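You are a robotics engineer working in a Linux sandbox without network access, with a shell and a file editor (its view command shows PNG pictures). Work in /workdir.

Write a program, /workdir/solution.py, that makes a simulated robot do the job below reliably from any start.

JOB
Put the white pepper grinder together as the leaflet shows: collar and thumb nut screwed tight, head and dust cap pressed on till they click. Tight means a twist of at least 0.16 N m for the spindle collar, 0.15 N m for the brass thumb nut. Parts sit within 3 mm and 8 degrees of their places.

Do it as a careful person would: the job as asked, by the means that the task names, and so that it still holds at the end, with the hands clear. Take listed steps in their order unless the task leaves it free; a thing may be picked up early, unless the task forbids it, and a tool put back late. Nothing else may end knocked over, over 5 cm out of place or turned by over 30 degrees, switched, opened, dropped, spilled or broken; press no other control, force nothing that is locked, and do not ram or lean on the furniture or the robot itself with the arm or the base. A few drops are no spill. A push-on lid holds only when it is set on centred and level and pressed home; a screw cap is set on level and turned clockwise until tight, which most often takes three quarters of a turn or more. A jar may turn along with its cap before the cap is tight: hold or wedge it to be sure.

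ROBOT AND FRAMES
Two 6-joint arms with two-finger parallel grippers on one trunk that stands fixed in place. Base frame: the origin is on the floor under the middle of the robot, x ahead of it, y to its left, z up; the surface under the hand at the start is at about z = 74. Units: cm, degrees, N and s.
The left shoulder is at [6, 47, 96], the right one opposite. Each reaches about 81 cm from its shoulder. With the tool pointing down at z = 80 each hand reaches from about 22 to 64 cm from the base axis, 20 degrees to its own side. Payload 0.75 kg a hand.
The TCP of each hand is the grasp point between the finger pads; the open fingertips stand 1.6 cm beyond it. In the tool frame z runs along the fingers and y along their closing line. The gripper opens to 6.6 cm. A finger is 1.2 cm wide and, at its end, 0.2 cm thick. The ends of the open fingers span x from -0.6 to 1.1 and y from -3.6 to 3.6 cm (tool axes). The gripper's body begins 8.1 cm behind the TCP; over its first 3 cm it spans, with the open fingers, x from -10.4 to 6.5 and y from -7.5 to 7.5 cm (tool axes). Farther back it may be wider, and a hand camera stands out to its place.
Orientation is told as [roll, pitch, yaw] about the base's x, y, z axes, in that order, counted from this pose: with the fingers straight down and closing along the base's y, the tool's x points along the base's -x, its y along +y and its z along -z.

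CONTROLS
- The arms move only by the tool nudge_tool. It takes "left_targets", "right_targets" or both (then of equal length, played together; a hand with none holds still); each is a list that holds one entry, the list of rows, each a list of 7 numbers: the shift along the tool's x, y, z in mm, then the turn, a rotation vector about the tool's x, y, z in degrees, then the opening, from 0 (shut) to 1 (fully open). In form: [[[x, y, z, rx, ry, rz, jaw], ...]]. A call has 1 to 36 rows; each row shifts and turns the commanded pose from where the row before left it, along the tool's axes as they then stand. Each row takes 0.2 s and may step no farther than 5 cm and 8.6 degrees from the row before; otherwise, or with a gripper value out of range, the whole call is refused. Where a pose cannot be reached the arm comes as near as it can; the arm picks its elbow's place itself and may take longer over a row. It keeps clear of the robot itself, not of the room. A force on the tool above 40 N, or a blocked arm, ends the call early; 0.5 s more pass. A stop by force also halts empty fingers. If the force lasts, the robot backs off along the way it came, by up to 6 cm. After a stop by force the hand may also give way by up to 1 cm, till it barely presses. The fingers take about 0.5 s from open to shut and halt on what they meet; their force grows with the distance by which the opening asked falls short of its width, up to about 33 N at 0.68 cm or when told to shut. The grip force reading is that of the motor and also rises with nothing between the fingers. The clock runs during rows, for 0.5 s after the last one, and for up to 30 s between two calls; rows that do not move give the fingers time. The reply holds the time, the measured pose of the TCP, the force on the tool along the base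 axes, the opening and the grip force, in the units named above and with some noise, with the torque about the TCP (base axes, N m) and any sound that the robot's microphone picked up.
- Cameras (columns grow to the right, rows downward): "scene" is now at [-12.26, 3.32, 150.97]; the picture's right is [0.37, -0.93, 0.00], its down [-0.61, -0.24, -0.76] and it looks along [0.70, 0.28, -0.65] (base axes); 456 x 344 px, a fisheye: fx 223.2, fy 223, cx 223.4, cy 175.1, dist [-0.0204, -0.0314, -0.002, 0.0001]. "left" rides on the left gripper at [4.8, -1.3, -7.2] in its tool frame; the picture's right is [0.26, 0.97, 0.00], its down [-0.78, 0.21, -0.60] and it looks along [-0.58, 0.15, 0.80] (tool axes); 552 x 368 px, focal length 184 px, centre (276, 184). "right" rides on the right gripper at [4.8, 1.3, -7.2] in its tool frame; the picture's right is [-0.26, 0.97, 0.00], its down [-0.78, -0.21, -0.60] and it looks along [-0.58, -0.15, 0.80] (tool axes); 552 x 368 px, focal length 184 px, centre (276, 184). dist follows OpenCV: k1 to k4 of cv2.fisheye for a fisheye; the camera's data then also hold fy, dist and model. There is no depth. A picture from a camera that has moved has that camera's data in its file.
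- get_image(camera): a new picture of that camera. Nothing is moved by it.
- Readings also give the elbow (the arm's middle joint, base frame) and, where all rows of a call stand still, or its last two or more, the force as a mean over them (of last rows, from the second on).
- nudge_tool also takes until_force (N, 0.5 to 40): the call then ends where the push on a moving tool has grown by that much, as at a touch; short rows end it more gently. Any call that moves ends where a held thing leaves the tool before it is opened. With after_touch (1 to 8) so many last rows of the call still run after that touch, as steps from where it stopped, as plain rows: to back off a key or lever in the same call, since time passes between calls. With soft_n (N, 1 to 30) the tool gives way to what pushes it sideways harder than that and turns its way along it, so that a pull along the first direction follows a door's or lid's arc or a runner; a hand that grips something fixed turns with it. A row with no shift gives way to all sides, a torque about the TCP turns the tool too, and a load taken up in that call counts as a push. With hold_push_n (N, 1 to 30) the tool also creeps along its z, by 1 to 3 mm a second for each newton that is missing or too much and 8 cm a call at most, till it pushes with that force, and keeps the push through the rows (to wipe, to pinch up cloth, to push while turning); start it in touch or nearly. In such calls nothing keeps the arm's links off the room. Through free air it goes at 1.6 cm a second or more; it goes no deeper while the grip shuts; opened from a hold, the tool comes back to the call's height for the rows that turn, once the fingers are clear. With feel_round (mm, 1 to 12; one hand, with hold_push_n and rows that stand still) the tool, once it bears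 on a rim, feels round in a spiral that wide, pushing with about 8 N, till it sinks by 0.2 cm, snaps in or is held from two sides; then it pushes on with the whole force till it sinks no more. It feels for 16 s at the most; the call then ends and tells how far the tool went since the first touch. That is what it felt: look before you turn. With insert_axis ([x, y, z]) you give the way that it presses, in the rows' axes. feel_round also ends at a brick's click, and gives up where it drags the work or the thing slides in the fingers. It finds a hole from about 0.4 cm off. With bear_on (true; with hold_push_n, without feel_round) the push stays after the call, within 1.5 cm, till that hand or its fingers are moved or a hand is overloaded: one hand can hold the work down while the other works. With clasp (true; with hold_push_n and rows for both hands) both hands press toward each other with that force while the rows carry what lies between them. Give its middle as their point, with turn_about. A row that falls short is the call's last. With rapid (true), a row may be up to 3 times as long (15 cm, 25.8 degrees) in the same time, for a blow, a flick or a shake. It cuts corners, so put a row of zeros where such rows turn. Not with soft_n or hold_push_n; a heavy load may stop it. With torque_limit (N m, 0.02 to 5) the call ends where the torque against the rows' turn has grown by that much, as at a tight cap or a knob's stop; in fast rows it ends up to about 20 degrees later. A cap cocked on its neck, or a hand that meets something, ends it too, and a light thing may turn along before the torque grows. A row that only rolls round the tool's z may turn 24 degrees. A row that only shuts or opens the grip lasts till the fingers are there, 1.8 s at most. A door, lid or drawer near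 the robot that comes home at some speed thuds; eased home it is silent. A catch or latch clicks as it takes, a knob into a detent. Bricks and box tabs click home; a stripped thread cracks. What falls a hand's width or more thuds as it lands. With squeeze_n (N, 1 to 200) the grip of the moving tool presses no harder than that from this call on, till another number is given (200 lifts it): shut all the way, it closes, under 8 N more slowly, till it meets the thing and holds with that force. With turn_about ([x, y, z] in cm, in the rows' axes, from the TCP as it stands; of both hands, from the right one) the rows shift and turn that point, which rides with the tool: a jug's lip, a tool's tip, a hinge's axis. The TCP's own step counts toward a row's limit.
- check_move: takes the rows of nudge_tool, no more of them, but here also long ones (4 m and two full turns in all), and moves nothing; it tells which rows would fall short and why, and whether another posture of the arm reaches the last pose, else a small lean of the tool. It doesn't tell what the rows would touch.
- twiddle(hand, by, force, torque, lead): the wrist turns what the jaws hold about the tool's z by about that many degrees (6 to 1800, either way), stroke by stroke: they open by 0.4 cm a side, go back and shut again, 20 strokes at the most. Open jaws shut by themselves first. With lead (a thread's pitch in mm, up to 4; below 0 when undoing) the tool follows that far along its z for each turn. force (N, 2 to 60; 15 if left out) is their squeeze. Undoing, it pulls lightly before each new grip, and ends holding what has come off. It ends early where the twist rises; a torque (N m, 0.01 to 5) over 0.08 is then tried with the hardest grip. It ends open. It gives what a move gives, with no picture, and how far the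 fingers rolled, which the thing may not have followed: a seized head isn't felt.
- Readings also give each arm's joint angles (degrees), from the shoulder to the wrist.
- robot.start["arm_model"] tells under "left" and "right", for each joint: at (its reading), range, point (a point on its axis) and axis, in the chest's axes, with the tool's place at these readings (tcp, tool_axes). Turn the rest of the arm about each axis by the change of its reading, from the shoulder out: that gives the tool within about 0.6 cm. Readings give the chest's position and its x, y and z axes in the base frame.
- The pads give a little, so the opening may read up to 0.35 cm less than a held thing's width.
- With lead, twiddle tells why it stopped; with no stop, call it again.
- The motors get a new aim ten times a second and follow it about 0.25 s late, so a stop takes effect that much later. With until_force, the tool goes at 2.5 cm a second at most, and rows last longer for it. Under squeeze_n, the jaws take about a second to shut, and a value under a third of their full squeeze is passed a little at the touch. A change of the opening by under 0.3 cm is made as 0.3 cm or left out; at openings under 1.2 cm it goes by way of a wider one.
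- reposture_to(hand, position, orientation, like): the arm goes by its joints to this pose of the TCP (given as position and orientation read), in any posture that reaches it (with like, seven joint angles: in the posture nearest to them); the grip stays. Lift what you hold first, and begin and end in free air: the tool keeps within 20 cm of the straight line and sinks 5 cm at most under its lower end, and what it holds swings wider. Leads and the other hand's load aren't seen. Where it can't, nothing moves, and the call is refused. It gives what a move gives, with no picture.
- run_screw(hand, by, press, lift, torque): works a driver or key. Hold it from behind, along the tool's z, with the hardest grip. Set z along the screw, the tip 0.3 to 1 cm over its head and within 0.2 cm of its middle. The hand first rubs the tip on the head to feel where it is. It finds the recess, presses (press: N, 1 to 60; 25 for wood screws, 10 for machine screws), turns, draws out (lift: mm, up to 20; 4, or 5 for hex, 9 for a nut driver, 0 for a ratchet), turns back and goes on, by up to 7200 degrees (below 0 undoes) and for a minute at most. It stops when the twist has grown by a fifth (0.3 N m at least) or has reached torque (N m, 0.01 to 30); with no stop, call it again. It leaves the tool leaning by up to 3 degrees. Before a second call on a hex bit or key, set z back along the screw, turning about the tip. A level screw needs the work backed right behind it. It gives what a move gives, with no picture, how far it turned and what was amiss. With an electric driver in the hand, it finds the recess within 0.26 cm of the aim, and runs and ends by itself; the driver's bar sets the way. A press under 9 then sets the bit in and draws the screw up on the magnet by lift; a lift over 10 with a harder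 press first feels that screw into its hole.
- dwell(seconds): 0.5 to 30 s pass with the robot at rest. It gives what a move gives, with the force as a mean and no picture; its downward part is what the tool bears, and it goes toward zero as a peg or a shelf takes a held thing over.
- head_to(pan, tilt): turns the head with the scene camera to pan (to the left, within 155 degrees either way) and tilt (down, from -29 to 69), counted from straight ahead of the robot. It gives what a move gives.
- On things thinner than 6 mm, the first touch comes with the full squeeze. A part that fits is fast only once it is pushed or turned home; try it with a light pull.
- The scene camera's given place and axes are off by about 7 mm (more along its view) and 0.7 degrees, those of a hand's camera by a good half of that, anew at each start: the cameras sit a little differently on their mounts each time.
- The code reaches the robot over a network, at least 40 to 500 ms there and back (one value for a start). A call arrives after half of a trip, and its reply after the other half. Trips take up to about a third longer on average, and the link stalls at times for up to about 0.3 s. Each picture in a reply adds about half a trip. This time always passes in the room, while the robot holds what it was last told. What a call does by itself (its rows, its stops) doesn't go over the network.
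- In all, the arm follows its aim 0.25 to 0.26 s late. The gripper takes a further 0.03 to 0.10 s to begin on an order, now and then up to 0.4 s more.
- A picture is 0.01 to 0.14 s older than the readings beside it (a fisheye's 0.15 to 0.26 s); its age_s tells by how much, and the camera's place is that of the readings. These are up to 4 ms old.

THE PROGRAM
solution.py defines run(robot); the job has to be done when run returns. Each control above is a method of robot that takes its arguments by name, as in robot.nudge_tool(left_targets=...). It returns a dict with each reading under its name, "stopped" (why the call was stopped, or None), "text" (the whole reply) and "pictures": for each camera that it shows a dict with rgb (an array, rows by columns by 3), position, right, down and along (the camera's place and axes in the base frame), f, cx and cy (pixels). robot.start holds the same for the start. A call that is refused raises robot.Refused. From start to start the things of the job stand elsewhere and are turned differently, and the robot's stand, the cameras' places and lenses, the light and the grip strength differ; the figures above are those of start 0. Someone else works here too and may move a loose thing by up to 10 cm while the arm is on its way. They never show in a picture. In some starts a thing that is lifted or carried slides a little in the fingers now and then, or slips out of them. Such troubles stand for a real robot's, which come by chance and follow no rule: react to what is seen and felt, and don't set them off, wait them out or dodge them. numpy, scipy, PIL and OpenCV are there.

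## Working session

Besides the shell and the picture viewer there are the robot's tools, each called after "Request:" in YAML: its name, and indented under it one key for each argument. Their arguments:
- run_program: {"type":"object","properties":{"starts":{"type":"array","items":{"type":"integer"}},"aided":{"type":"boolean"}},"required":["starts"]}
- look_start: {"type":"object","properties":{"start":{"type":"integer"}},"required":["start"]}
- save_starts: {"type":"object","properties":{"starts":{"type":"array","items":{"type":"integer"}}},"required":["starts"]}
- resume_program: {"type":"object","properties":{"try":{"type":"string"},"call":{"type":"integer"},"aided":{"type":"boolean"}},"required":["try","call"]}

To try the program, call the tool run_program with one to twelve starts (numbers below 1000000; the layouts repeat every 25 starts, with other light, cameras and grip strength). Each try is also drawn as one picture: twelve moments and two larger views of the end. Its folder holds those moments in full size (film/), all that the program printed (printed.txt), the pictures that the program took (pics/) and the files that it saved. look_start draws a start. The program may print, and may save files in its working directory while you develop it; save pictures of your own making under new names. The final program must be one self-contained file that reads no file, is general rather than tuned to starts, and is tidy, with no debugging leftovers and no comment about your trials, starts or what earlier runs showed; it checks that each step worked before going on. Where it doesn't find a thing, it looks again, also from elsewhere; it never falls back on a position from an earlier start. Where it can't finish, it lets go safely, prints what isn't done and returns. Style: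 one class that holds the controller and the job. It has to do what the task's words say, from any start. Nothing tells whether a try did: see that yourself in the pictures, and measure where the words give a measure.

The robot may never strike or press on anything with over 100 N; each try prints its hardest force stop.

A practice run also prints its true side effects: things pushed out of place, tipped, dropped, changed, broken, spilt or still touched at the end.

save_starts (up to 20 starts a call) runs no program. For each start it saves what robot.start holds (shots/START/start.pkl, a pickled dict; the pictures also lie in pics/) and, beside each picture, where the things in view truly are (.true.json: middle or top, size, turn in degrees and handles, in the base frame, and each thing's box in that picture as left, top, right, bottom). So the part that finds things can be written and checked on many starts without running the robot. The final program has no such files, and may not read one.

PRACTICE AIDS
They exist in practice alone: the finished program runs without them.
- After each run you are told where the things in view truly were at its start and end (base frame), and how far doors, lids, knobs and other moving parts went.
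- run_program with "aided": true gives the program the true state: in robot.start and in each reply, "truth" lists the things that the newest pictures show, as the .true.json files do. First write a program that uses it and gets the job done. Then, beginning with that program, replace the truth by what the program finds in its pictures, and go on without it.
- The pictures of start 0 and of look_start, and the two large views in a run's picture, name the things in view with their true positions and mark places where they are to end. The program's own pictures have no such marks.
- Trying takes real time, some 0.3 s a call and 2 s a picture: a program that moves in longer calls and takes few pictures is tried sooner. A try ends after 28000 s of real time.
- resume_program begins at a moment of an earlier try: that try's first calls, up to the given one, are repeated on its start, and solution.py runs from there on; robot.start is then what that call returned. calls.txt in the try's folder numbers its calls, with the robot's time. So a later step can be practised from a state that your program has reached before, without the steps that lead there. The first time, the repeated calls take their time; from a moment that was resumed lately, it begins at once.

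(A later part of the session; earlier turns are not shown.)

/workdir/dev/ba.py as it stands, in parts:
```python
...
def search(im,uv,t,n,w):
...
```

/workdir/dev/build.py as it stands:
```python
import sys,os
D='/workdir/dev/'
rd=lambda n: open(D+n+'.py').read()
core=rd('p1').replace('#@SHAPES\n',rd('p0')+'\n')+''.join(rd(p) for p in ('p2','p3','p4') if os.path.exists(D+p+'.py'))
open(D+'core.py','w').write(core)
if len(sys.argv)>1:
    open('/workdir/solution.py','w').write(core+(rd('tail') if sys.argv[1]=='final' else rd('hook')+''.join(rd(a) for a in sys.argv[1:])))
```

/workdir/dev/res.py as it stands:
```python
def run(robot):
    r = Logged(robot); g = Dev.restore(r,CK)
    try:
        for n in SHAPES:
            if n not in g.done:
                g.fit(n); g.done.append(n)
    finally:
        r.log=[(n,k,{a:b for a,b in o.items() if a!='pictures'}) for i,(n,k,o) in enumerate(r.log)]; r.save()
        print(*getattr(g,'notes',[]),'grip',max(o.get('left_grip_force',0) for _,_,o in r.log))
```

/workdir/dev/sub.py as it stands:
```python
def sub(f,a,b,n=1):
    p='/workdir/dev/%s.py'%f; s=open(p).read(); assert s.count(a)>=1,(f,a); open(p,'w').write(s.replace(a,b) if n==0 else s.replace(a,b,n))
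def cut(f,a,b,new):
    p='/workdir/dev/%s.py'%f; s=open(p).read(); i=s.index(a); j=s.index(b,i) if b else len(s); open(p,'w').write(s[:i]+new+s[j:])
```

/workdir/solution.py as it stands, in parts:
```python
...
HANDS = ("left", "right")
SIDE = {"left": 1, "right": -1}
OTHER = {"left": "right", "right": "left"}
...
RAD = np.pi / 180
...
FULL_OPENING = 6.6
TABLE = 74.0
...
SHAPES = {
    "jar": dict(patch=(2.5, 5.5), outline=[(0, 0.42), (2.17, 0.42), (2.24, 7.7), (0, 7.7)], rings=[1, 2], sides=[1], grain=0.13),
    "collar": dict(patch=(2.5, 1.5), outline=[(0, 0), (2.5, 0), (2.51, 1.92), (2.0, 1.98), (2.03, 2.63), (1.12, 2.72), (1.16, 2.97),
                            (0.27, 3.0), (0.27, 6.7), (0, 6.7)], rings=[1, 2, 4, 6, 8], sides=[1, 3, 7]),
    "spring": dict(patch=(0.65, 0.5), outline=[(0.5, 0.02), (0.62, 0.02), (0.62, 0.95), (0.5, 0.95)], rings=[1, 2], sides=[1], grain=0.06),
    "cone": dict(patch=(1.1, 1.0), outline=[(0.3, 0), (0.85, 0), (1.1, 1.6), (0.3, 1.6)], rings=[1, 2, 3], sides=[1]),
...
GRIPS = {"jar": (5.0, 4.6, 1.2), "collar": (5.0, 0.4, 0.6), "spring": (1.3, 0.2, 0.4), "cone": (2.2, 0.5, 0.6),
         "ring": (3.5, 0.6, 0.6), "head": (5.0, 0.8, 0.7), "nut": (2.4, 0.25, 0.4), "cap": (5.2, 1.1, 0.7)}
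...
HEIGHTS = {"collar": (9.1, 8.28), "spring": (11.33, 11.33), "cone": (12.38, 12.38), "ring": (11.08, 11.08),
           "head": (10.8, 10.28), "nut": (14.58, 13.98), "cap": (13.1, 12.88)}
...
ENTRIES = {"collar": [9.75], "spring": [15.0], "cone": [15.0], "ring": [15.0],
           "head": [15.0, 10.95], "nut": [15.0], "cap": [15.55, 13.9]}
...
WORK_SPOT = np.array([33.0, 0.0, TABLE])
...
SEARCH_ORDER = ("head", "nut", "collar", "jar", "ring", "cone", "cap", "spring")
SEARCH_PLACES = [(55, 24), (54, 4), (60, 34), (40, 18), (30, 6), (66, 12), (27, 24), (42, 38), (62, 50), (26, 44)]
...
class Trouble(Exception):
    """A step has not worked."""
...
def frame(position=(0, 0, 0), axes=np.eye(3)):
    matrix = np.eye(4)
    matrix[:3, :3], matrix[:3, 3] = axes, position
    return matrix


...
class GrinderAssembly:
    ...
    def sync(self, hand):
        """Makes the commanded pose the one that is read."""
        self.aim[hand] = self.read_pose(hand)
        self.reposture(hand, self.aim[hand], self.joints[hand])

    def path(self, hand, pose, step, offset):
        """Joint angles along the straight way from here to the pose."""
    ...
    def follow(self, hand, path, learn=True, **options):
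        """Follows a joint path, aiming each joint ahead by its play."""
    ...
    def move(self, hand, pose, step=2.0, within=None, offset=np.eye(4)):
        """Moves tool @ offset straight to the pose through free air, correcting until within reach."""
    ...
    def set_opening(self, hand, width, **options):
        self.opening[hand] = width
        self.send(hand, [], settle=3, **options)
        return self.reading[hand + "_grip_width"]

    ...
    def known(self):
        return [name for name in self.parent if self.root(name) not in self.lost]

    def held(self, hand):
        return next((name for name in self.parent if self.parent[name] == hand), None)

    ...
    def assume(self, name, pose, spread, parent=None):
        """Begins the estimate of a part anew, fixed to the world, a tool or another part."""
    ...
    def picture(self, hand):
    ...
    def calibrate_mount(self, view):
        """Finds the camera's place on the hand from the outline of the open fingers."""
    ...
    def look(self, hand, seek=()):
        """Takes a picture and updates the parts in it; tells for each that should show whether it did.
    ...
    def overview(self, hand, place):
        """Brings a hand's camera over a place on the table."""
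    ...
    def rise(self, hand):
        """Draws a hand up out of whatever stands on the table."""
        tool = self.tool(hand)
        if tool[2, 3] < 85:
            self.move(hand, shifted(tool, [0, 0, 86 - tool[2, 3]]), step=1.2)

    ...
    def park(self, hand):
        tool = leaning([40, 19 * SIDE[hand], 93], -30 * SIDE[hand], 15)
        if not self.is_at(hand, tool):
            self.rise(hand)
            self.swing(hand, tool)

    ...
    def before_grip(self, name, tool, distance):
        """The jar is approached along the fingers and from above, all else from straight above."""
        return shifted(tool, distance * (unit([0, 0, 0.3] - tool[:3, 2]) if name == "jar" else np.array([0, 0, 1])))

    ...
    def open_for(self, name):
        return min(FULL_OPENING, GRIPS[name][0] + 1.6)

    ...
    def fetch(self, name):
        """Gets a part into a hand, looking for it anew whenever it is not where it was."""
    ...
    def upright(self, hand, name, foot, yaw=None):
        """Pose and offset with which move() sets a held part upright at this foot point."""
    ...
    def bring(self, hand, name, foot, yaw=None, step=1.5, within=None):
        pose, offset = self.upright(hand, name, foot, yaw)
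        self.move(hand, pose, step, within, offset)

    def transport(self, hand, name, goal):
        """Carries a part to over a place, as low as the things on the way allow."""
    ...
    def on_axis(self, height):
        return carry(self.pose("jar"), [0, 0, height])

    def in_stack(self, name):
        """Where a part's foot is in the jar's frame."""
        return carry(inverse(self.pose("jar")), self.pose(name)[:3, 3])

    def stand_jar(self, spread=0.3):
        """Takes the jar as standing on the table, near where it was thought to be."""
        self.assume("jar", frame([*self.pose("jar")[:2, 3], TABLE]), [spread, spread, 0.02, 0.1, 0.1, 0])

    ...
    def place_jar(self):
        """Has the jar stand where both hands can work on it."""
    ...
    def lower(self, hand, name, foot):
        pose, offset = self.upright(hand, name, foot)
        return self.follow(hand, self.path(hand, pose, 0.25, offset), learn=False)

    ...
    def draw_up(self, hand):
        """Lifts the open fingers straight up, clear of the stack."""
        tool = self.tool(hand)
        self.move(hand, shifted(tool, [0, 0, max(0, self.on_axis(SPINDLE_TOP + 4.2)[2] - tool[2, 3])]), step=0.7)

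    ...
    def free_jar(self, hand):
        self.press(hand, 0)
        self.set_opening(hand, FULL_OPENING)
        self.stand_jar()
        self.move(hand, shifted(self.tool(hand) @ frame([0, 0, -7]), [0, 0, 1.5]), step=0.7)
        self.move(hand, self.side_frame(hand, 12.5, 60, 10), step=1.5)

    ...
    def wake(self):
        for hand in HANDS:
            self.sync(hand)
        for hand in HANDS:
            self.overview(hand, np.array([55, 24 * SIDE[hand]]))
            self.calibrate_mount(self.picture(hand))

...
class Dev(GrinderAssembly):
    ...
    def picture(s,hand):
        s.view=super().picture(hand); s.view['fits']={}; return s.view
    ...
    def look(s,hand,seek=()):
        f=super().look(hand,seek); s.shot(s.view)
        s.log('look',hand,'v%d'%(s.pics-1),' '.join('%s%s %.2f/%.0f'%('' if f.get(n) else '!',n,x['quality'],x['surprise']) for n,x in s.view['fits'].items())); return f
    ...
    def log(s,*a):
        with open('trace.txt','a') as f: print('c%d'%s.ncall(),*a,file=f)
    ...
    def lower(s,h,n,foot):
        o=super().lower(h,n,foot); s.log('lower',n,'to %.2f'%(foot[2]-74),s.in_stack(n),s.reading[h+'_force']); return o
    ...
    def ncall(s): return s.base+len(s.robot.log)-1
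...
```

Request:
resume_program:
  try: "028_start102"
  call: 285
  aided: true

```text
start 102: the program ran to its end; ended at 1487 s after 366 calls; force stops 0; side effects: none; picture: runs/029_start102/film.png
truly, at the start (base frame, cm): white pepper jar middle [53.7, 13.4, 78.8], turned 86.0 degrees; cone burr middle [63.2, 36.8, 75.2], turned 62.0 degrees; ring burr middle [59.2, 29.2, 75.5], turned 62.0 degrees; spindle collar middle [52.2, 33.0, 77.7], turned 62.0 degrees; grinder head middle [51.8, -10.0, 76.2], turned 81.0 degrees; brass thumb nut middle [54.4, -19.0, 75.1], turned 81.0 degrees; dust cap middle [60.2, -11.4, 75.9], turned 81.0 degrees; purple tray middle [55.1, -14.6, 74.7], turned -99.0 degrees; teal tray middle [57.6, 34.6, 74.7], turned -118.0 degrees
truly, at the end (base frame, cm): white pepper jar middle [33.7, -0.5, 78.8], turned 60.0 degrees; spindle collar middle [33.7, -0.5, 85.7], turned 17.0 degrees; grinder head middle [33.7, -0.5, 86.1], turned 97.0 degrees; dust cap middle [33.7, -0.5, 88.5], turned 109.0 degrees; purple tray middle [55.1, -14.6, 74.7], turned -99.0 degrees; teal tray middle [57.6, 34.6, 74.7], turned -118.0 degrees
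off 0.2 [ 0.16  0.29 11.  ] (array([ 0.2,  0.2, 10.9]), 1, 'jar', array([33.9, -0.1, 74. ]), 0)
sits True [ 0.01  0.05 10.96] (array([ 0.1,  0.2, 10.5]), 7, 'jar', array([34. , -0.1, 74. ]), 0)
off 0.33 [ 0.17  0.29 11.06] (array([ 0.2,  0.2, 10.9]), 1, 'jar', array([34. , -0.1, 74. ]), 0)
sits True [ 0.01  0.04 10.96] (array([ 0.2,  0.2, 10.5]), 8, 'jar', array([34. , -0.1, 74. ]), 0)
off 0 [ 0.06  0.13 11.02] (array([ 0. ,  0. , 10.8]), 2, 'jar', array([34. , -0.2, 74. ]), 1)
sits True [-0.02  0.04 10.98] (array([ 0. ,  0. , 10.8]), 2, 'jar', array([33.9, -0.3, 74. ]), 0)
True True (array([ 0. ,  0. , 10.3]), 0, 'jar', array([33.9, -0.3, 74. ]), 0)
collar:0.27 head:snap20 nut:0.31 cap:snap10
```

```bash
cd /workdir; grep -v ' look ' runs/029_start102/trace.txt | grep -v stroke | cut -c1-330; grep -B3 -m1 'sits head' runs/029_start102/trace.txt | cut -c1-150
```

```text
c290 grip ('right', 'head') [38.94 20.  ]
c292 grip ('right', 'head') [38.94 20.  ]
c304 take right head True 4.88 32.3 [ 51.23 -10.43  74.4 ] (array([ 51.8, -10. ,  74.4]), 0)
c318 aligned head [-0.04 -0.04 15.39] (array([ 0. , -0.2, 15.3]), 1, 'jar', array([33.9, -0.1, 74. ]), 0)
c319 lower head to 14.15 [ 0.06  0.01 14.28] [-0.1, -0.2, 4.5]
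c323 aligned head [-0.05  0.   11.5 ] (array([ 0. , -0.1, 11.4]), 1, 'jar', array([33.9, -0.1, 74. ]), 0)
c325 lower head to 10.65 [ 0.17  0.28 11.01] [0.6, 0.6, 8.3]
c331 sits head True (10.28, 10.8) [ 0.01  0.05 10.96] tilt 5 (array([ 0.1,  0.2, 10.5]), 7, 'jar', array([34. , -0.1, 74. ]), 0)
c342 grip ('right', 'head') [59.46 20.  ]
c344 grip ('right', 'head') [59.46 20.  ]
c351 take right head True 4.88 32.1 [33.53 -0.43 84.95] (array([34.1,  0. , 84.5]), 7)
c366 aligned head [ 0.02 -0.01 15.44] (array([ 0. ,  0. , 15.4]), 1, 'jar', array([34. , -0.1, 74. ]), 0)
c367 lower head to 14.15 [-0.02  0.01 14.17] [1.2, 1.9, 4.9]
c371 aligned head [-0.01 -0.09 11.44] (array([ 0. , -0.1, 11.4]), 1, 'jar', array([34. , -0.1, 74. ]), 0)
c376 lower head to 10.65 [ 0.18  0.29 11.09] [-0.7, 1.3, 7.1]
c382 sits head True (10.28, 10.8) [ 0.01  0.04 10.96] tilt 6 (array([ 0.2,  0.2, 10.5]), 8, 'jar', array([34. , -0.1, 74. ]), 0)
c390 grip ('right', 'head') [59.47 20.  ]
c392 grip ('right', 'head') [59.46 20.  ]
c399 take right head True 4.88 32.6 [33.52 -0.46 85.  ] (array([34.1,  0. , 84.5]), 9)
c414 aligned head [-0.03 -0.02 15.44] (array([ 0. , -0.1, 15.4]), 1, 'jar', array([33.9, -0.2, 74. ]), 0)
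c415 lower head to 14.15 [-0.02  0.04 14.17] [-0.4, 0.2, 4.6]
c420 aligned head [-0.03 -0.05 11.4 ] (array([ 0. , -0.1, 11.4]), 1, 'jar', array([33.9, -0.2, 74. ]), 0)
c422 lower head to 10.65 [ 0.07  0.12 11.01] [1.1, -0.7, 6.9]
c428 sits head True (10.28, 10.8) [-0.02  0.04 10.98] tilt 1 (array([ 0. ,  0. , 10.8]), 2, 'jar', array([33.9, -0.3, 74. ]), 0)
c435 EVENT nudge_tool ['right_targets'] ['heard: snap'] [-0.1, -1.1, -3.3] [-0.8, -0.2, 18.6]
c437 push head True [[-11.4, -17.6, -2.0], [0.8, 1.5, 4.4], [-5.4, -8.4, 7.1], [-4.3, -6.2, 10.6], [7.5, 11.1, 19.5], [-0.8, -0.2, 18.6], [1.2, 0.3, 0.5], [0.2, 2.2, -6.3]]
c439 sits head True (10.28, 10.28) [-0.02  0.08 10.35] tilt 1 (array([ 0. ,  0. , 10.3]), 0, 'jar', array([33.9, -0.3, 74. ]), 0)
c440 === FIT nut
c441 grip ('right', 'nut') [30.02 20.  ]
c443 grip ('right', 'nut') [45.02 20.  ]
c445 grip ('right', 'nut') [45.02 20.  ]
c452 take right nut True 2.29 31.9 [ 53.81 -19.45  74.4 ] (array([ 54.5, -19. ,  74.4]), 0)
c466 aligned nut [-0.06  0.02 15.35] (array([ 0. , -0.1, 15.3]), 2, 'jar', array([33.9, -0.3, 74. ]), 0)
c467 lower nut to 14.44 [ 0.08  0.13 14.59] [0.0, 0.7, 6.3]
c472 sits nut True (13.98, 14.58) [-0.02  0.05 14.63] tilt 0 (array([ 0. ,  0. , 14.6]), 0, 'jar', array([33.9, -0.2, 74. ]), 0)
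c574 EVENT nudge_tool ['right_targets'] ['stopped in row 24 (right hand): the torque grew by the amount asked; the commanded pose is now the measured one'] [-2.9, 3.2, 3.1] [9.3, 15.2, 7.6]
c582 tighten nut idle 0.05 peak 0.31 [(0.11, -0.03, 2.17), (0.17, -0.04, 2.17), (0.2, -0.17, 2.17), (0.21, -0.12, 2.17), (0.3, -0.19, 2.17), (0.28, -0.19, 2.17), (0.39, -0.25, 2.17), (0.36, -0.25, 2.17)]
c591 sits nut True (13.98, 13.98) [ 0.02  0.07 14.  ] tilt 1 (array([ 0.,  0., 14.]), 0, 'jar', array([33.7, -0.5, 74. ]), 0)
c592 === DONE nut (array([ 0.,  0., 14.]), 0, 'jar', array([33.7, -0.5, 74. ]), 0)
c592 === FIT cap
c593 grip ('right', 'cap') [33.33 20.  ]
c595 grip ('right', 'cap') [33.33 20.  ]
c606 take right cap True 5.05 32.3 [ 59.65 -11.74  74.39] (array([ 60.2, -11.4,  74.4]), 0)
c631 aligned cap [ 0.02 -0.07 15.91] (array([ 0. , -0.2, 15.8]), 1, 'jar', array([33.7, -0.5, 74. ]), 0)
c632 lower cap to 14.71 [ 0.07 -0.02 14.78] [0.0, 1.4, 5.4]
c635 aligned cap [ 0.02 -0.01 14.39] (array([ 0. , -0.2, 14.3]), 2, 'jar', array([33.7, -0.5, 74. ]), 0)
c636 lower cap to 12.96 [-0.01  0.11 13.02] [0.9, 0.8, 5.5]
c641 sits cap True (12.88, 13.1) [ 0.01  0.08 13.01] tilt 1 (array([ 0. ,  0. , 13.1]), 0, 'jar', array([33.7, -0.5, 74. ]), 0)
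c646 EVENT nudge_tool ['right_targets'] ['heard: snap'] [0.0, 0.4, 0.4] [-2.4, -3.8, 10.5]
c648 push cap True [[-10.5, -18.1, -3.8], [11.7, 17.8, 2.1], [11.0, 18.3, 1.9], [-2.4, -3.8, 10.5], [1.9, 2.3, 1.6], [-1.9, -1.7, -6.4]]
c650 sits cap True (12.88, 12.88) [ 0.05  0.11 12.93] tilt 0 (array([ 0.,  0., 13.]), 0, 'jar', array([33.7, -0.5, 74. ]), 0)
c651 === DONE cap (array([ 0.,  0., 13.]), 0, 'jar', array([33.7, -0.5, 74. ]), 0)
c326 look left v93 head 0.71/1 collar 0.57/1 jar 0.53/1
c330 look right v94 !cone 0.24/3 head 0.51/9 collar 0.44/2 !jar 0.10/3
c331 look left v95 head 0.61/3 collar 0.57/1 jar 0.54/1
c331 sits head True (10.28, 10.8) [ 0.01  0.05 10.96] tilt 5 (array([ 0.1,  0.2, 10.5]), 7, 'jar', array([34. , -0.1, 74. ]), 0)
```

```bash
cd /workdir/dev; python - <<'E'
from sub import sub,cut
sub('p0','''SLIDE = ''','''# How far a part on the stack may seem off in height, and tilted.
SLACK = {"spring": (0.7, 18), "cone": (0.35, 8), "ring": (0.35, 6), "head": (0.3, 3.5)}
SLIDE = ''')
sub('p4','''        slack = 0.7 if name == "spring" else 0.3
''','''        slack, tilt = SLACK.get(name, (0.3, 5))
''')
sub('p4','np.cos(25 * slack * RAD)','np.cos(tilt * RAD)')
sub('p4','''        self.assume(name, self.pose("jar") @ frame([0, 0, rest]), [0.06, 0.06, 0.2, 1.5, 1.5, 0], "jar")
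''','''        self.rest_on_stack(name)
''')
sub('p4','''        above, rest = ENTRIES[name][0] + 1.8, HEIGHTS[name][0]
''','''        above = ENTRIES[name][0] + 1.8
''')
sub('p4','''    def sees_stack(''','''    def rest_on_stack(self, name):
        self.assume(name, self.pose("jar") @ frame([0, 0, HEIGHTS[name][0]]), [0.08, 0.08, 0.2, 2.5, 2.5, 0], "jar")

    def sees_stack(''')
sub('p4','''        self.assume(name, frame(self.on_axis(0) + [5, 5 * SIDE[hand], 0]), [3, 3, 0, 0, 0, 0])
        self.lost.add(name)
''','''        self.lose(name, self.on_axis(0) + [5, 5 * SIDE[hand], 0])
''')
cut('p3','    def check_grip','    def open_for','''    def lose(self, name, place):
        self.assume(name, frame([*place[:2], TABLE]), [3, 3, 0, 0, 0, 0])
        self.lost.add(name)

    def check_grip(self, hand):
        name = self.held(hand)
        if name and self.reading[hand + "_grip_width"] < GRIPS[name][0] - 0.75:
            if name != "jar" and np.hypot(*self.in_stack(name)[:2]) < 2:
                self.rest_on_stack(name)
            else:
                self.lose(name, self.pose(name)[:3, 3])
            raise Trouble(f"the {name} has slipped out of the hand")

''')
sub('p3','''        self.aim[hand] = self''','''        self.aim[hand] = self''') if 0 else None
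sub('p3','''        for step in (3.0, 1.5, 1.0):
''','''        for step in (3.0, 1.5, 1.0):
''')
cut('p4','    def place_jar','    def see_held','''    def place_jar(self):
        """Has the jar stand where both hands can work on it."""
        if "jar" in self.known() and not self.parent["jar"] and np.linalg.norm(self.on_axis(0) - WORK_SPOT) < 2.2:
            return
        hand = self.fetch("jar")
        self.put_down(hand, "jar", WORK_SPOT)
        standing = self.sees_stack(hand)
        self.park(hand)
        if not standing:
            self.lost.add("jar")
            raise Trouble("the jar is not seen standing")

''')
sub('p3','''    def press(self''','''    def lower(self, hand, name, foot):
        pose, offset = self.upright(hand, name, foot)
        return self.follow(hand, self.path(hand, pose, 0.25, offset), learn=False)

    def put_down(self, hand, name, place):
        """Stands a held part on the bare table and draws back from it."""
        self.transport(hand, name, place)
        self.loosen(name, SLIDE)
        self.look(hand)
        self.bring(hand, name, place + [0, 0, 0.8], step=0.4, within=0.25)
        self.lower(hand, name, place - [0, 0, 0.4])
        self.stand(name)
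        self.press(hand, 0)
        self.set_opening(hand, self.open_for(name))
        self.look(hand)
        self.move(hand, self.before_grip(name, self.tool(hand), 9), step=0.8)

    def press(self''')
cut('p4','    def stand_jar','    def rest_on_stack','')
sub('p2','''    def loosen(self''','''    def stand(self, name, spread=0.3):
        """Takes a part as standing on the table, near where it was thought to be."""
        self.assume(name, frame([*self.pose(name)[:2, 3], TABLE]), [spread, spread, 0.02, 0.1, 0.1, 0])

    def loosen(self''')
sub('p4','self.stand_jar()','self.stand("jar")',0); sub('p4','self.stand_jar(spread)','self.stand("jar", spread)')
cut('p4','    def clear_hands',None,'''    def clear_hand(self, hand):
        """Draws a hand back from the stack and lets go of it; a part that is being carried is kept."""
        tool = self.tool(hand)
        near = "jar" in self.parent and np.linalg.norm((tool[:3, 3] - self.on_axis(0))[:2]) < 7
        self.sync(hand)
        if not self.held(hand):
            self.set_opening(hand, FULL_OPENING)
        if near and not self.held(hand) and tool[2, 2] > -0.4:
            self.free_jar(hand)
        elif near and self.held(hand) != "jar":
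            self.draw_up(hand)
        if not self.held(hand):
            self.park(hand)

    def let_go(self, hand):
        """Stands whatever a hand still holds on the table, and parks the hand."""
        name = self.held(hand)
        if name:
            self.put_down(hand, name, WORK_SPOT if name == "jar" else WORK_SPOT + [7, 12 * SIDE[hand], 0])
        self.park(hand)

    def attempt(self, step, *arguments):
        """Runs a step; tells whether it worked."""
        try:
            step(*arguments)
        except (Trouble, self.robot.Refused) as trouble:
            print(trouble)
            return False
        return True

    def persist(self, step, *arguments):
        """Tries a step several times, with the hands cleared in between; tells whether it worked."""
        for _ in range(5):
            if self.attempt(step, *arguments):
                return True
            for hand in sorted(HANDS, key=lambda hand: self.tool(hand)[2, 2]):
                self.attempt(self.clear_hand, hand)
        return False

    def assemble(self):
        if self.persist(self.survey):
            for name in SHAPES:
                if not self.persist(self.fit, name):
                    break
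                self.done.append(name)
        for hand in HANDS:
            self.persist(self.let_go, hand)
        missing = [name for name in SHAPES if name not in self.done]
        print("Not done: " + ", ".join(missing) if missing else "The grinder is assembled.")
''')
sub('p4','''    def wake(self):
''','''    def survey(self):
        """Calibrates both hand cameras and looks for all parts."""
''')
sub('p4','''            self.calibrate_mount(self.picture(hand))
''','''            self.calibrate_mount(self.picture(hand))
        self.search(*SHAPES)
''')
cut('p3','    def find(self','    # ----------','''    def search(self, *names):
        """Looks for parts from one place after another, first where they were last."""
        places = [self.pose(name)[:2, 3] for name in names if name in self.parent]
        places += [np.array([x, y * side], float) for x, y in SEARCH_PLACES for side in (1, -1)]
        for place in places:
            missing = [name for name in SEARCH_ORDER if name not in self.known() and name not in self.done[1:]]
            if not set(names) & set(missing):
                return
            hand = "left" if place[1] > 0 else "right"
            hand = OTHER[hand] if self.held(hand) else hand
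            self.park(OTHER[hand])
            self.rise(hand)
            self.overview(hand, place)
            self.look(hand, seek=missing)

    def find(self, name):
        self.search(name)
        if name not in self.known():
            raise Trouble(f"the {name} is nowhere to be seen")

''')
sub('hook','''    def fit(s,n):''','''    def attempt(s,step,*a):
        o=super().attempt(step,*a)
        if not o: s.log('TROUBLE in',step.__name__,a); print('  at c%d'%s.ncall())
        return o
    def fit(s,n):''')
E
sed -i 's/g.fit(n); g.done.append(n)/assert g.persist(g.fit,n); g.done.append(n)/' res.py
cd ..; python dev/build.py full; python -c "import ast;ast.parse(open('solution.py').read())"; grep -n "stand_jar\|stack_top\|check_place\|JAR_TOP" solution.py
```

```text
(no output)
```

Request:
run_program:
  starts: [125,126,127,128,129,130,131,132,108,109,110,137]
  aided: true

```text
start 125: the program ran to its end; ended at 1100 s after 572 calls; force stops 0; side effects: none; picture: runs/030_start125/film.png
truly, at the start (base frame, cm): white pepper jar middle [47.6, -5.7, 78.8], turned 24.0 degrees; cone burr middle [61.8, 24.7, 75.2], turned 74.0 degrees; ring burr middle [59.4, 16.5, 75.5], turned 74.0 degrees; spindle collar middle [51.8, 18.7, 77.7], turned 74.0 degrees; grinder head middle [54.3, -23.6, 76.2], turned 105.0 degrees; brass thumb nut middle [60.3, -30.8, 75.1], turned 105.0 degrees; dust cap middle [62.5, -21.4, 75.9], turned 105.0 degrees; teal tray middle [56.7, 21.4, 74.7], turned -106.0 degrees
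truly, at the end (base frame, cm): white pepper jar middle [33.0, 0.6, 78.8], turned 40.0 degrees; spindle collar middle [33.0, 0.6, 85.7], turned 62.0 degrees; grinder head middle [33.0, 0.6, 86.1], turned 137.0 degrees; dust cap middle [33.0, 0.6, 88.5], turned 141.0 degrees; teal tray middle [56.5, 20.8, 74.7], turned -105.0 degrees; purple tray middle [59.2, -26.4, 74.7], turned -75.0 degrees
The grinder is assembled.
collar:0.06 collar:0.29 head:snap16 nut:0.33 cap:snap21 grip 33.6

start 126: the program ran to its end; ended at 965 s after 516 calls; force stops 0; side effects: none; picture: runs/030_start126/film.png
truly, at the start (base frame, cm): white pepper jar middle [52.8, 5.3, 78.8], turned -92.0 degrees; coil spring middle [52.2, 25.5, 74.9], turned 89.0 degrees; cone burr middle [60.2, 25.3, 75.2], turned 89.0 degrees; ring burr middle [60.0, 16.8, 75.5], turned 89.0 degrees; spindle collar middle [52.0, 17.0, 77.7], turned 89.0 degrees; grinder head middle [51.5, -21.2, 76.2], turned 89.0 degrees; brass thumb nut middle [55.4, -29.8, 75.1], turned 89.0 degrees; dust cap middle [60.0, -21.4, 75.9], turned 89.0 degrees; purple tray middle [55.5, -25.3, 74.7], turned -91.0 degrees; teal tray middle [56.1, 20.9, 74.7], turned -91.0 degrees
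truly, at the end (base frame, cm): white pepper jar middle [33.1, -0.2, 78.8], turned -107.0 degrees; spindle collar middle [33.1, -0.2, 85.7], turned 61.0 degrees; grinder head middle [33.1, -0.2, 86.1], turned 114.0 degrees; dust cap middle [33.1, -0.2, 88.5], turned 122.0 degrees; teal tray middle [56.1, 20.9, 74.7], turned -91.0 degrees; purple tray middle [55.5, -25.3, 74.7], turned -91.0 degrees
The grinder is assembled.
collar:0.29 head:snap28 nut:0.29 cap:snap16 grip 30.9

start 127: the program ran to its end; ended at 1125 s after 609 calls; force stops 0; side effects: none; picture: runs/030_start127/film.png
truly, at the start (base frame, cm): white pepper jar middle [53.7, 13.4, 78.8], turned 86.0 degrees; cone burr middle [63.2, 36.7, 75.2], turned 62.0 degrees; ring burr middle [59.3, 29.2, 75.5], turned 62.0 degrees; spindle collar middle [52.2, 32.9, 77.7], turned 62.0 degrees; grinder head middle [51.8, -10.0, 76.2], turned 81.0 degrees; brass thumb nut middle [54.4, -19.1, 75.1], turned 81.0 degrees; dust cap middle [60.2, -11.4, 75.9], turned 81.0 degrees; purple tray middle [55.1, -14.6, 74.7], turned -99.0 degrees; teal tray middle [57.6, 34.6, 74.7], turned -118.0 degrees
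truly, at the end (base frame, cm): white pepper jar middle [33.9, -0.4, 78.8], turned 60.0 degrees; spindle collar middle [33.9, -0.4, 85.7], turned 34.0 degrees; grinder head middle [33.9, -0.4, 86.1], turned 113.0 degrees; dust cap middle [33.9, -0.4, 88.5], turned 108.0 degrees; purple tray middle [55.1, -14.6, 74.7], turned -99.0 degrees; teal tray middle [57.6, 34.6, 74.7], turned -118.0 degrees; leaflet middle [83.0, 8.5, 87.3], turned -90.0 degrees
The grinder is assembled.
collar:0.28 head:snap20 nut:0.31 cap:snap20 grip 28.9

start 128: the program ran to its end; ended at 1289 s after 584 calls; force stops 0; side effects: none; picture: runs/030_start128/film.png
truly, at the start (base frame, cm): white pepper jar middle [50.1, 9.2, 78.8], turned 85.0 degrees; cone burr middle [61.9, 36.1, 75.2], turned 72.0 degrees; ring burr middle [59.3, 28.0, 75.5], turned 72.0 degrees; spindle collar middle [51.7, 30.4, 77.7], turned 72.0 degrees; grinder head middle [50.5, -12.4, 76.2], turned 88.0 degrees; brass thumb nut middle [54.1, -21.0, 75.1], turned 88.0 degrees; dust cap middle [59.0, -12.7, 75.9], turned 88.0 degrees; purple tray middle [54.3, -16.5, 74.7], turned -92.0 degrees; teal tray middle [56.7, 33.0, 74.7], turned -108.0 degrees
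truly, at the end (base frame, cm): white pepper jar middle [34.0, -0.6, 78.8], turned 60.0 degrees; spindle collar middle [34.0, -0.6, 85.7], turned 57.0 degrees; grinder head middle [34.0, -0.6, 86.1], turned 107.0 degrees; dust cap middle [34.0, -0.6, 88.6], turned 114.0 degrees; purple tray middle [54.3, -16.5, 74.7], turned -92.0 degrees; teal tray middle [56.8, 33.0, 74.7], turned -108.0 degrees; leaflet middle [81.0, 8.8, 87.3], turned -90.0 degrees
The grinder is assembled.
collar:0.38 head:snap18 nut:0.29 cap:snap6 grip 33.8

start 129: the program ran to its end; ended at 704 s after 366 calls; force stops 0; side effects: none; picture: runs/030_start129/film.png
truly, at the start (base frame, cm): white pepper jar middle [54.6, -4.7, 78.8], turned 180.0 degrees; coil spring middle [51.2, 23.7, 74.9], turned 92.0 degrees; cone burr middle [59.2, 23.9, 75.2], turned 92.0 degrees; ring burr middle [59.5, 15.4, 75.5], turned 92.0 degrees; spindle collar middle [51.5, 15.2, 77.7], turned 92.0 degrees; grinder head middle [50.0, -25.4, 76.2], turned 101.0 degrees; brass thumb nut middle [55.5, -33.0, 75.1], turned 101.0 degrees; dust cap middle [58.4, -23.8, 75.9], turned 101.0 degrees; teal tray middle [55.4, 19.3, 74.7], turned -88.0 degrees; purple tray middle [54.7, -28.6, 74.7], turned -79.0 degrees
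truly, at the end (base frame, cm): white pepper jar middle [33.5, 1.1, 78.8], turned -160.0 degrees; coil spring middle [33.5, 1.1, 86.0], turned 60.0 degrees; cone burr middle [33.5, 1.1, 87.3], turned 58.0 degrees; ring burr middle [59.5, 15.4, 75.5], turned 92.0 degrees; spindle collar middle [33.5, 1.1, 85.7], turned 43.0 degrees; grinder head middle [50.0, -25.4, 76.2], turned 101.0 degrees; brass thumb nut middle [55.5, -33.0, 75.1], turned 101.0 degrees; dust cap middle [58.4, -23.8, 75.9], turned 101.0 degrees; teal tray middle [55.4, 19.3, 74.7], turned -88.0 degrees; purple tray middle [54.7, -28.6, 74.7], turned -79.0 degrees; leaflet middle [79.1, -14.2, 87.3], turned -91.0 degrees
the cone cannot be taken off again
  at c236
the cone cannot be taken off again
  at c266
the cone cannot be taken off again
  at c294
the cone cannot be taken off again
  at c324
the cone cannot be taken off again
  at c354
Not done: cone, ring, head, nut, cap
collar:0.28 grip 29.6

start 130: the program ran to its end; ended at 942 s after 560 calls; force stops 0; side effects: none; picture: runs/030_start130/film.png
truly, at the start (base frame, cm): white pepper jar middle [48.8, 2.8, 78.8], turned 168.0 degrees; coil spring middle [52.1, 29.0, 74.9], turned 89.0 degrees; cone burr middle [60.1, 28.9, 75.2], turned 89.0 degrees; ring burr middle [60.1, 20.4, 75.5], turned 89.0 degrees; spindle collar middle [52.1, 20.5, 77.7], turned 89.0 degrees; grinder head middle [52.2, -22.9, 76.2], turned 103.0 degrees; brass thumb nut middle [57.9, -30.3, 75.1], turned 103.0 degrees; dust cap middle [60.5, -21.1, 75.9], turned 103.0 degrees; purple tray middle [57.0, -26.0, 74.7], turned -77.0 degrees
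truly, at the end (base frame, cm): white pepper jar middle [32.5, -0.2, 78.8], turned 152.0 degrees; spindle collar middle [32.5, -0.2, 85.7], turned 44.0 degrees; grinder head middle [32.5, -0.2, 86.1], turned 136.0 degrees; brass thumb nut middle [40.0, -13.7, 74.7], turned -47.0 degrees; dust cap middle [60.5, -21.1, 75.9], turned 103.0 degrees; teal tray middle [56.1, 24.4, 74.7], turned -91.0 degrees; purple tray middle [57.0, -26.0, 74.7], turned -77.0 degrees; leaflet middle [80.2, -2.4, 87.3], turned -90.0 degrees
the nut has slipped out of the hand
  at c352
the nut cannot be picked up
  at c404
the nut cannot be picked up
  at c454
the nut cannot be picked up
  at c504
the nut cannot be picked up
  at c554
Not done: nut, cap
collar:0.32 head:snap15 grip 33.9

start 131: the program ran to its end; ended at 211 s after 123 calls; force stops 29, the hardest at 41 N; side effects: none; picture: runs/030_start131/film.png
truly, at the start (base frame, cm): white pepper jar middle [49.6, 8.9, 78.8], turned -19.0 degrees; cone burr middle [60.1, 35.5, 75.2], turned 85.0 degrees; ring burr middle [59.4, 27.0, 75.5], turned 85.0 degrees; spindle collar middle [51.5, 27.7, 77.7], turned 85.0 degrees; grinder head middle [51.8, -13.6, 76.2], turned 95.0 degrees; brass thumb nut middle [56.5, -21.7, 75.1], turned 95.0 degrees; dust cap middle [60.2, -12.8, 75.9], turned 95.0 degrees; purple tray middle [56.1, -17.2, 74.7], turned -85.0 degrees
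truly, at the end (base frame, cm): white pepper jar middle [33.4, -0.4, 78.8], turned -44.0 degrees; cone burr middle [60.1, 35.5, 75.2], turned 85.0 degrees; ring burr middle [59.4, 27.0, 75.5], turned 85.0 degrees; spindle collar middle [51.5, 27.7, 77.7], turned 85.0 degrees; grinder head middle [51.8, -13.6, 76.2], turned 95.0 degrees; brass thumb nut middle [56.5, -21.7, 75.1], turned 95.0 degrees; dust cap middle [60.2, -12.8, 75.9], turned 95.0 degrees; purple tray middle [56.1, -17.2, 74.7], turned -85.0 degrees; teal tray middle [55.8, 31.3, 74.7], turned -95.0 degrees
the left hand does not get to [33.  0. 75.]
  at c37
the left hand does not get to [33.  0. 75.]
  at c47
the left hand does not get to [33.  0. 75.]
  at c57
the left hand does not get to [33.  0. 75.]
  at c68
the left hand does not get to [33.  0. 75.]
  at c81
the left hand does not get to [33.  0. 75.]
  at c93
the left hand does not get to [33.  0. 75.]
  at c105
Not done: jar, collar, spring, cone, ring, head, nut, cap
grip 31.5

start 132: the program ran to its end; ended at 1237 s after 595 calls; force stops 0; side effects: none; picture: runs/030_start132/film.png
truly, at the start (base frame, cm): white pepper jar middle [55.7, 3.5, 78.8], turned 169.0 degrees; coil spring middle [53.6, 29.6, 74.9], turned 76.0 degrees; cone burr middle [61.4, 27.6, 75.2], turned 76.0 degrees; ring burr middle [59.3, 19.4, 75.5], turned 76.0 degrees; spindle collar middle [51.5, 21.3, 77.7], turned 76.0 degrees; grinder head middle [50.3, -22.7, 76.2], turned 91.0 degrees; brass thumb nut middle [54.4, -31.2, 75.1], turned 91.0 degrees; dust cap middle [58.8, -22.6, 75.9], turned 91.0 degrees; purple tray middle [54.3, -26.7, 74.7], turned -89.0 degrees
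truly, at the end (base frame, cm): white pepper jar middle [33.6, -0.7, 78.8], turned 150.0 degrees; spindle collar middle [33.6, -0.7, 85.7], turned 60.0 degrees; grinder head middle [33.6, -0.7, 86.1], turned 117.0 degrees; dust cap middle [33.6, -0.7, 88.5], turned 125.0 degrees; purple tray middle [54.3, -26.7, 74.7], turned -89.0 degrees; teal tray middle [56.4, 24.2, 74.7], turned -104.0 degrees; leaflet middle [81.3, -6.0, 87.3], turned -88.0 degrees
The grinder is assembled.
collar:0.29 head:snap22 nut:0.15 nut:0.30 cap:snap12 grip 33.6

start 108: the program ran to its end; ended at 1020 s after 529 calls; force stops 0; side effects: none; picture: runs/030_start108/film.png
truly, at the start (base frame, cm): white pepper jar middle [57.3, -2.9, 78.8], turned -79.0 degrees; coil spring middle [52.7, 35.3, 74.9], turned 76.0 degrees; ring burr middle [58.5, 25.1, 75.5], turned 76.0 degrees; spindle collar middle [50.7, 27.1, 77.7], turned 76.0 degrees; grinder head middle [50.6, -17.0, 76.2], turned 93.0 degrees; brass thumb nut middle [55.0, -25.2, 75.1], turned 93.0 degrees; dust cap middle [59.1, -16.5, 75.9], turned 93.0 degrees; purple tray middle [54.8, -20.7, 74.7], turned -87.0 degrees
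truly, at the end (base frame, cm): white pepper jar middle [33.5, 1.6, 78.8], turned -62.0 degrees; spindle collar middle [33.5, 1.6, 85.7], turned 48.0 degrees; grinder head middle [33.5, 1.6, 86.1], turned 118.0 degrees; dust cap middle [33.5, 1.6, 88.5], turned 123.0 degrees; purple tray middle [54.8, -20.7, 74.7], turned -87.0 degrees; teal tray middle [55.5, 30.0, 74.7], turned -104.0 degrees
The grinder is assembled.
collar:0.27 head:snap22 nut:0.31 cap:snap13 grip 33.8

start 109: the program ran to its end; ended at 1097 s after 607 calls; force stops 0; side effects: none; picture: runs/030_start109/film.png
truly, at the start (base frame, cm): white pepper jar middle [57.1, -0.7, 78.8], turned -96.0 degrees; cone burr middle [62.0, 36.8, 75.2], turned 65.0 degrees; ring burr middle [58.3, 29.2, 75.5], turned 65.0 degrees; spindle collar middle [51.1, 32.6, 77.7], turned 65.0 degrees; grinder head middle [52.0, -12.8, 76.2], turned 92.0 degrees; brass thumb nut middle [56.4, -21.2, 75.1], turned 92.0 degrees; dust cap middle [60.5, -12.5, 75.9], turned 92.0 degrees; purple tray middle [56.2, -16.7, 74.7], turned -88.0 degrees; teal tray middle [56.4, 34.5, 74.7], turned -115.0 degrees
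truly, at the end (base frame, cm): white pepper jar middle [33.8, 0.2, 78.8], turned -79.0 degrees; spindle collar middle [33.8, 0.2, 85.7], turned 37.0 degrees; grinder head middle [33.8, 0.2, 86.1], turned 108.0 degrees; dust cap middle [33.8, 0.2, 88.5], turned 121.0 degrees; purple tray middle [56.2, -16.7, 74.7], turned -88.0 degrees; teal tray middle [56.4, 34.5, 74.7], turned -115.0 degrees; leaflet middle [81.9, 6.3, 87.3], turned -88.0 degrees
The grinder is assembled.
collar:0.30 head:snap15 nut:0.33 cap:snap18 grip 33.7

start 110: the program ran to its end; ended at 996 s after 544 calls; force stops 0; side effects: none; picture: runs/030_start110/film.png
truly, at the start (base frame, cm): white pepper jar middle [61.0, 8.2, 78.8], turned 67.0 degrees; cone burr middle [60.6, 35.3, 75.2], turned 82.0 degrees; ring burr middle [59.4, 26.9, 75.5], turned 82.0 degrees; spindle collar middle [51.5, 28.0, 77.7], turned 82.0 degrees; grinder head middle [52.3, -9.6, 76.2], turned 73.0 degrees; brass thumb nut middle [53.7, -18.9, 75.1], turned 73.0 degrees; dust cap middle [60.5, -12.1, 75.9], turned 73.0 degrees; purple tray middle [55.0, -14.6, 74.7], turned -107.0 degrees; teal tray middle [56.0, 31.4, 74.7], turned -98.0 degrees
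truly, at the end (base frame, cm): white pepper jar middle [32.7, -0.8, 78.8], turned 40.0 degrees; spindle collar middle [32.7, -0.8, 85.7], turned 43.0 degrees; grinder head middle [32.7, -0.8, 86.1], turned 104.0 degrees; dust cap middle [32.7, -0.8, 88.5], turned 104.0 degrees; purple tray middle [55.0, -14.6, 74.7], turned -107.0 degrees; teal tray middle [56.0, 31.4, 74.7], turned -98.0 degrees; leaflet middle [81.3, 7.9, 87.3], turned -88.0 degrees
The grinder is assembled.
collar:0.29 head:snap16 nut:0.29 cap:snap19 grip 27.8

start 137: the program ran to its end; ended at 1052 s after 555 calls; force stops 0; side effects: none; picture: runs/030_start137/film.png
truly, at the start (base frame, cm): white pepper jar middle [62.0, 6.7, 78.8], turned 139.0 degrees; coil spring middle [51.8, 28.9, 74.9], turned 88.0 degrees; cone burr middle [59.8, 28.7, 75.2], turned 88.0 degrees; ring burr middle [59.5, 20.2, 75.5], turned 88.0 degrees; spindle collar middle [51.5, 20.4, 77.7], turned 88.0 degrees; grinder head middle [51.6, -23.2, 76.2], turned 91.0 degrees; brass thumb nut middle [55.8, -31.6, 75.1], turned 91.0 degrees; dust cap middle [60.1, -23.0, 75.9], turned 91.0 degrees; purple tray middle [55.7, -27.1, 74.7], turned -89.0 degrees
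truly, at the end (base frame, cm): white pepper jar middle [33.1, -1.0, 78.8], turned 116.0 degrees; spindle collar middle [33.1, -1.0, 85.7], turned 61.0 degrees; grinder head middle [33.1, -1.0, 86.1], turned 124.0 degrees; dust cap middle [33.1, -1.0, 88.5], turned 126.0 degrees; teal tray middle [55.7, 24.3, 74.7], turned -92.0 degrees; purple tray middle [55.7, -27.1, 74.7], turned -89.0 degrees; leaflet middle [81.3, -6.8, 87.3], turned -89.0 degrees
The grinder is assembled.
collar:0.31 head:snap16 nut:0.34 cap:snap16 grip 33.7
```

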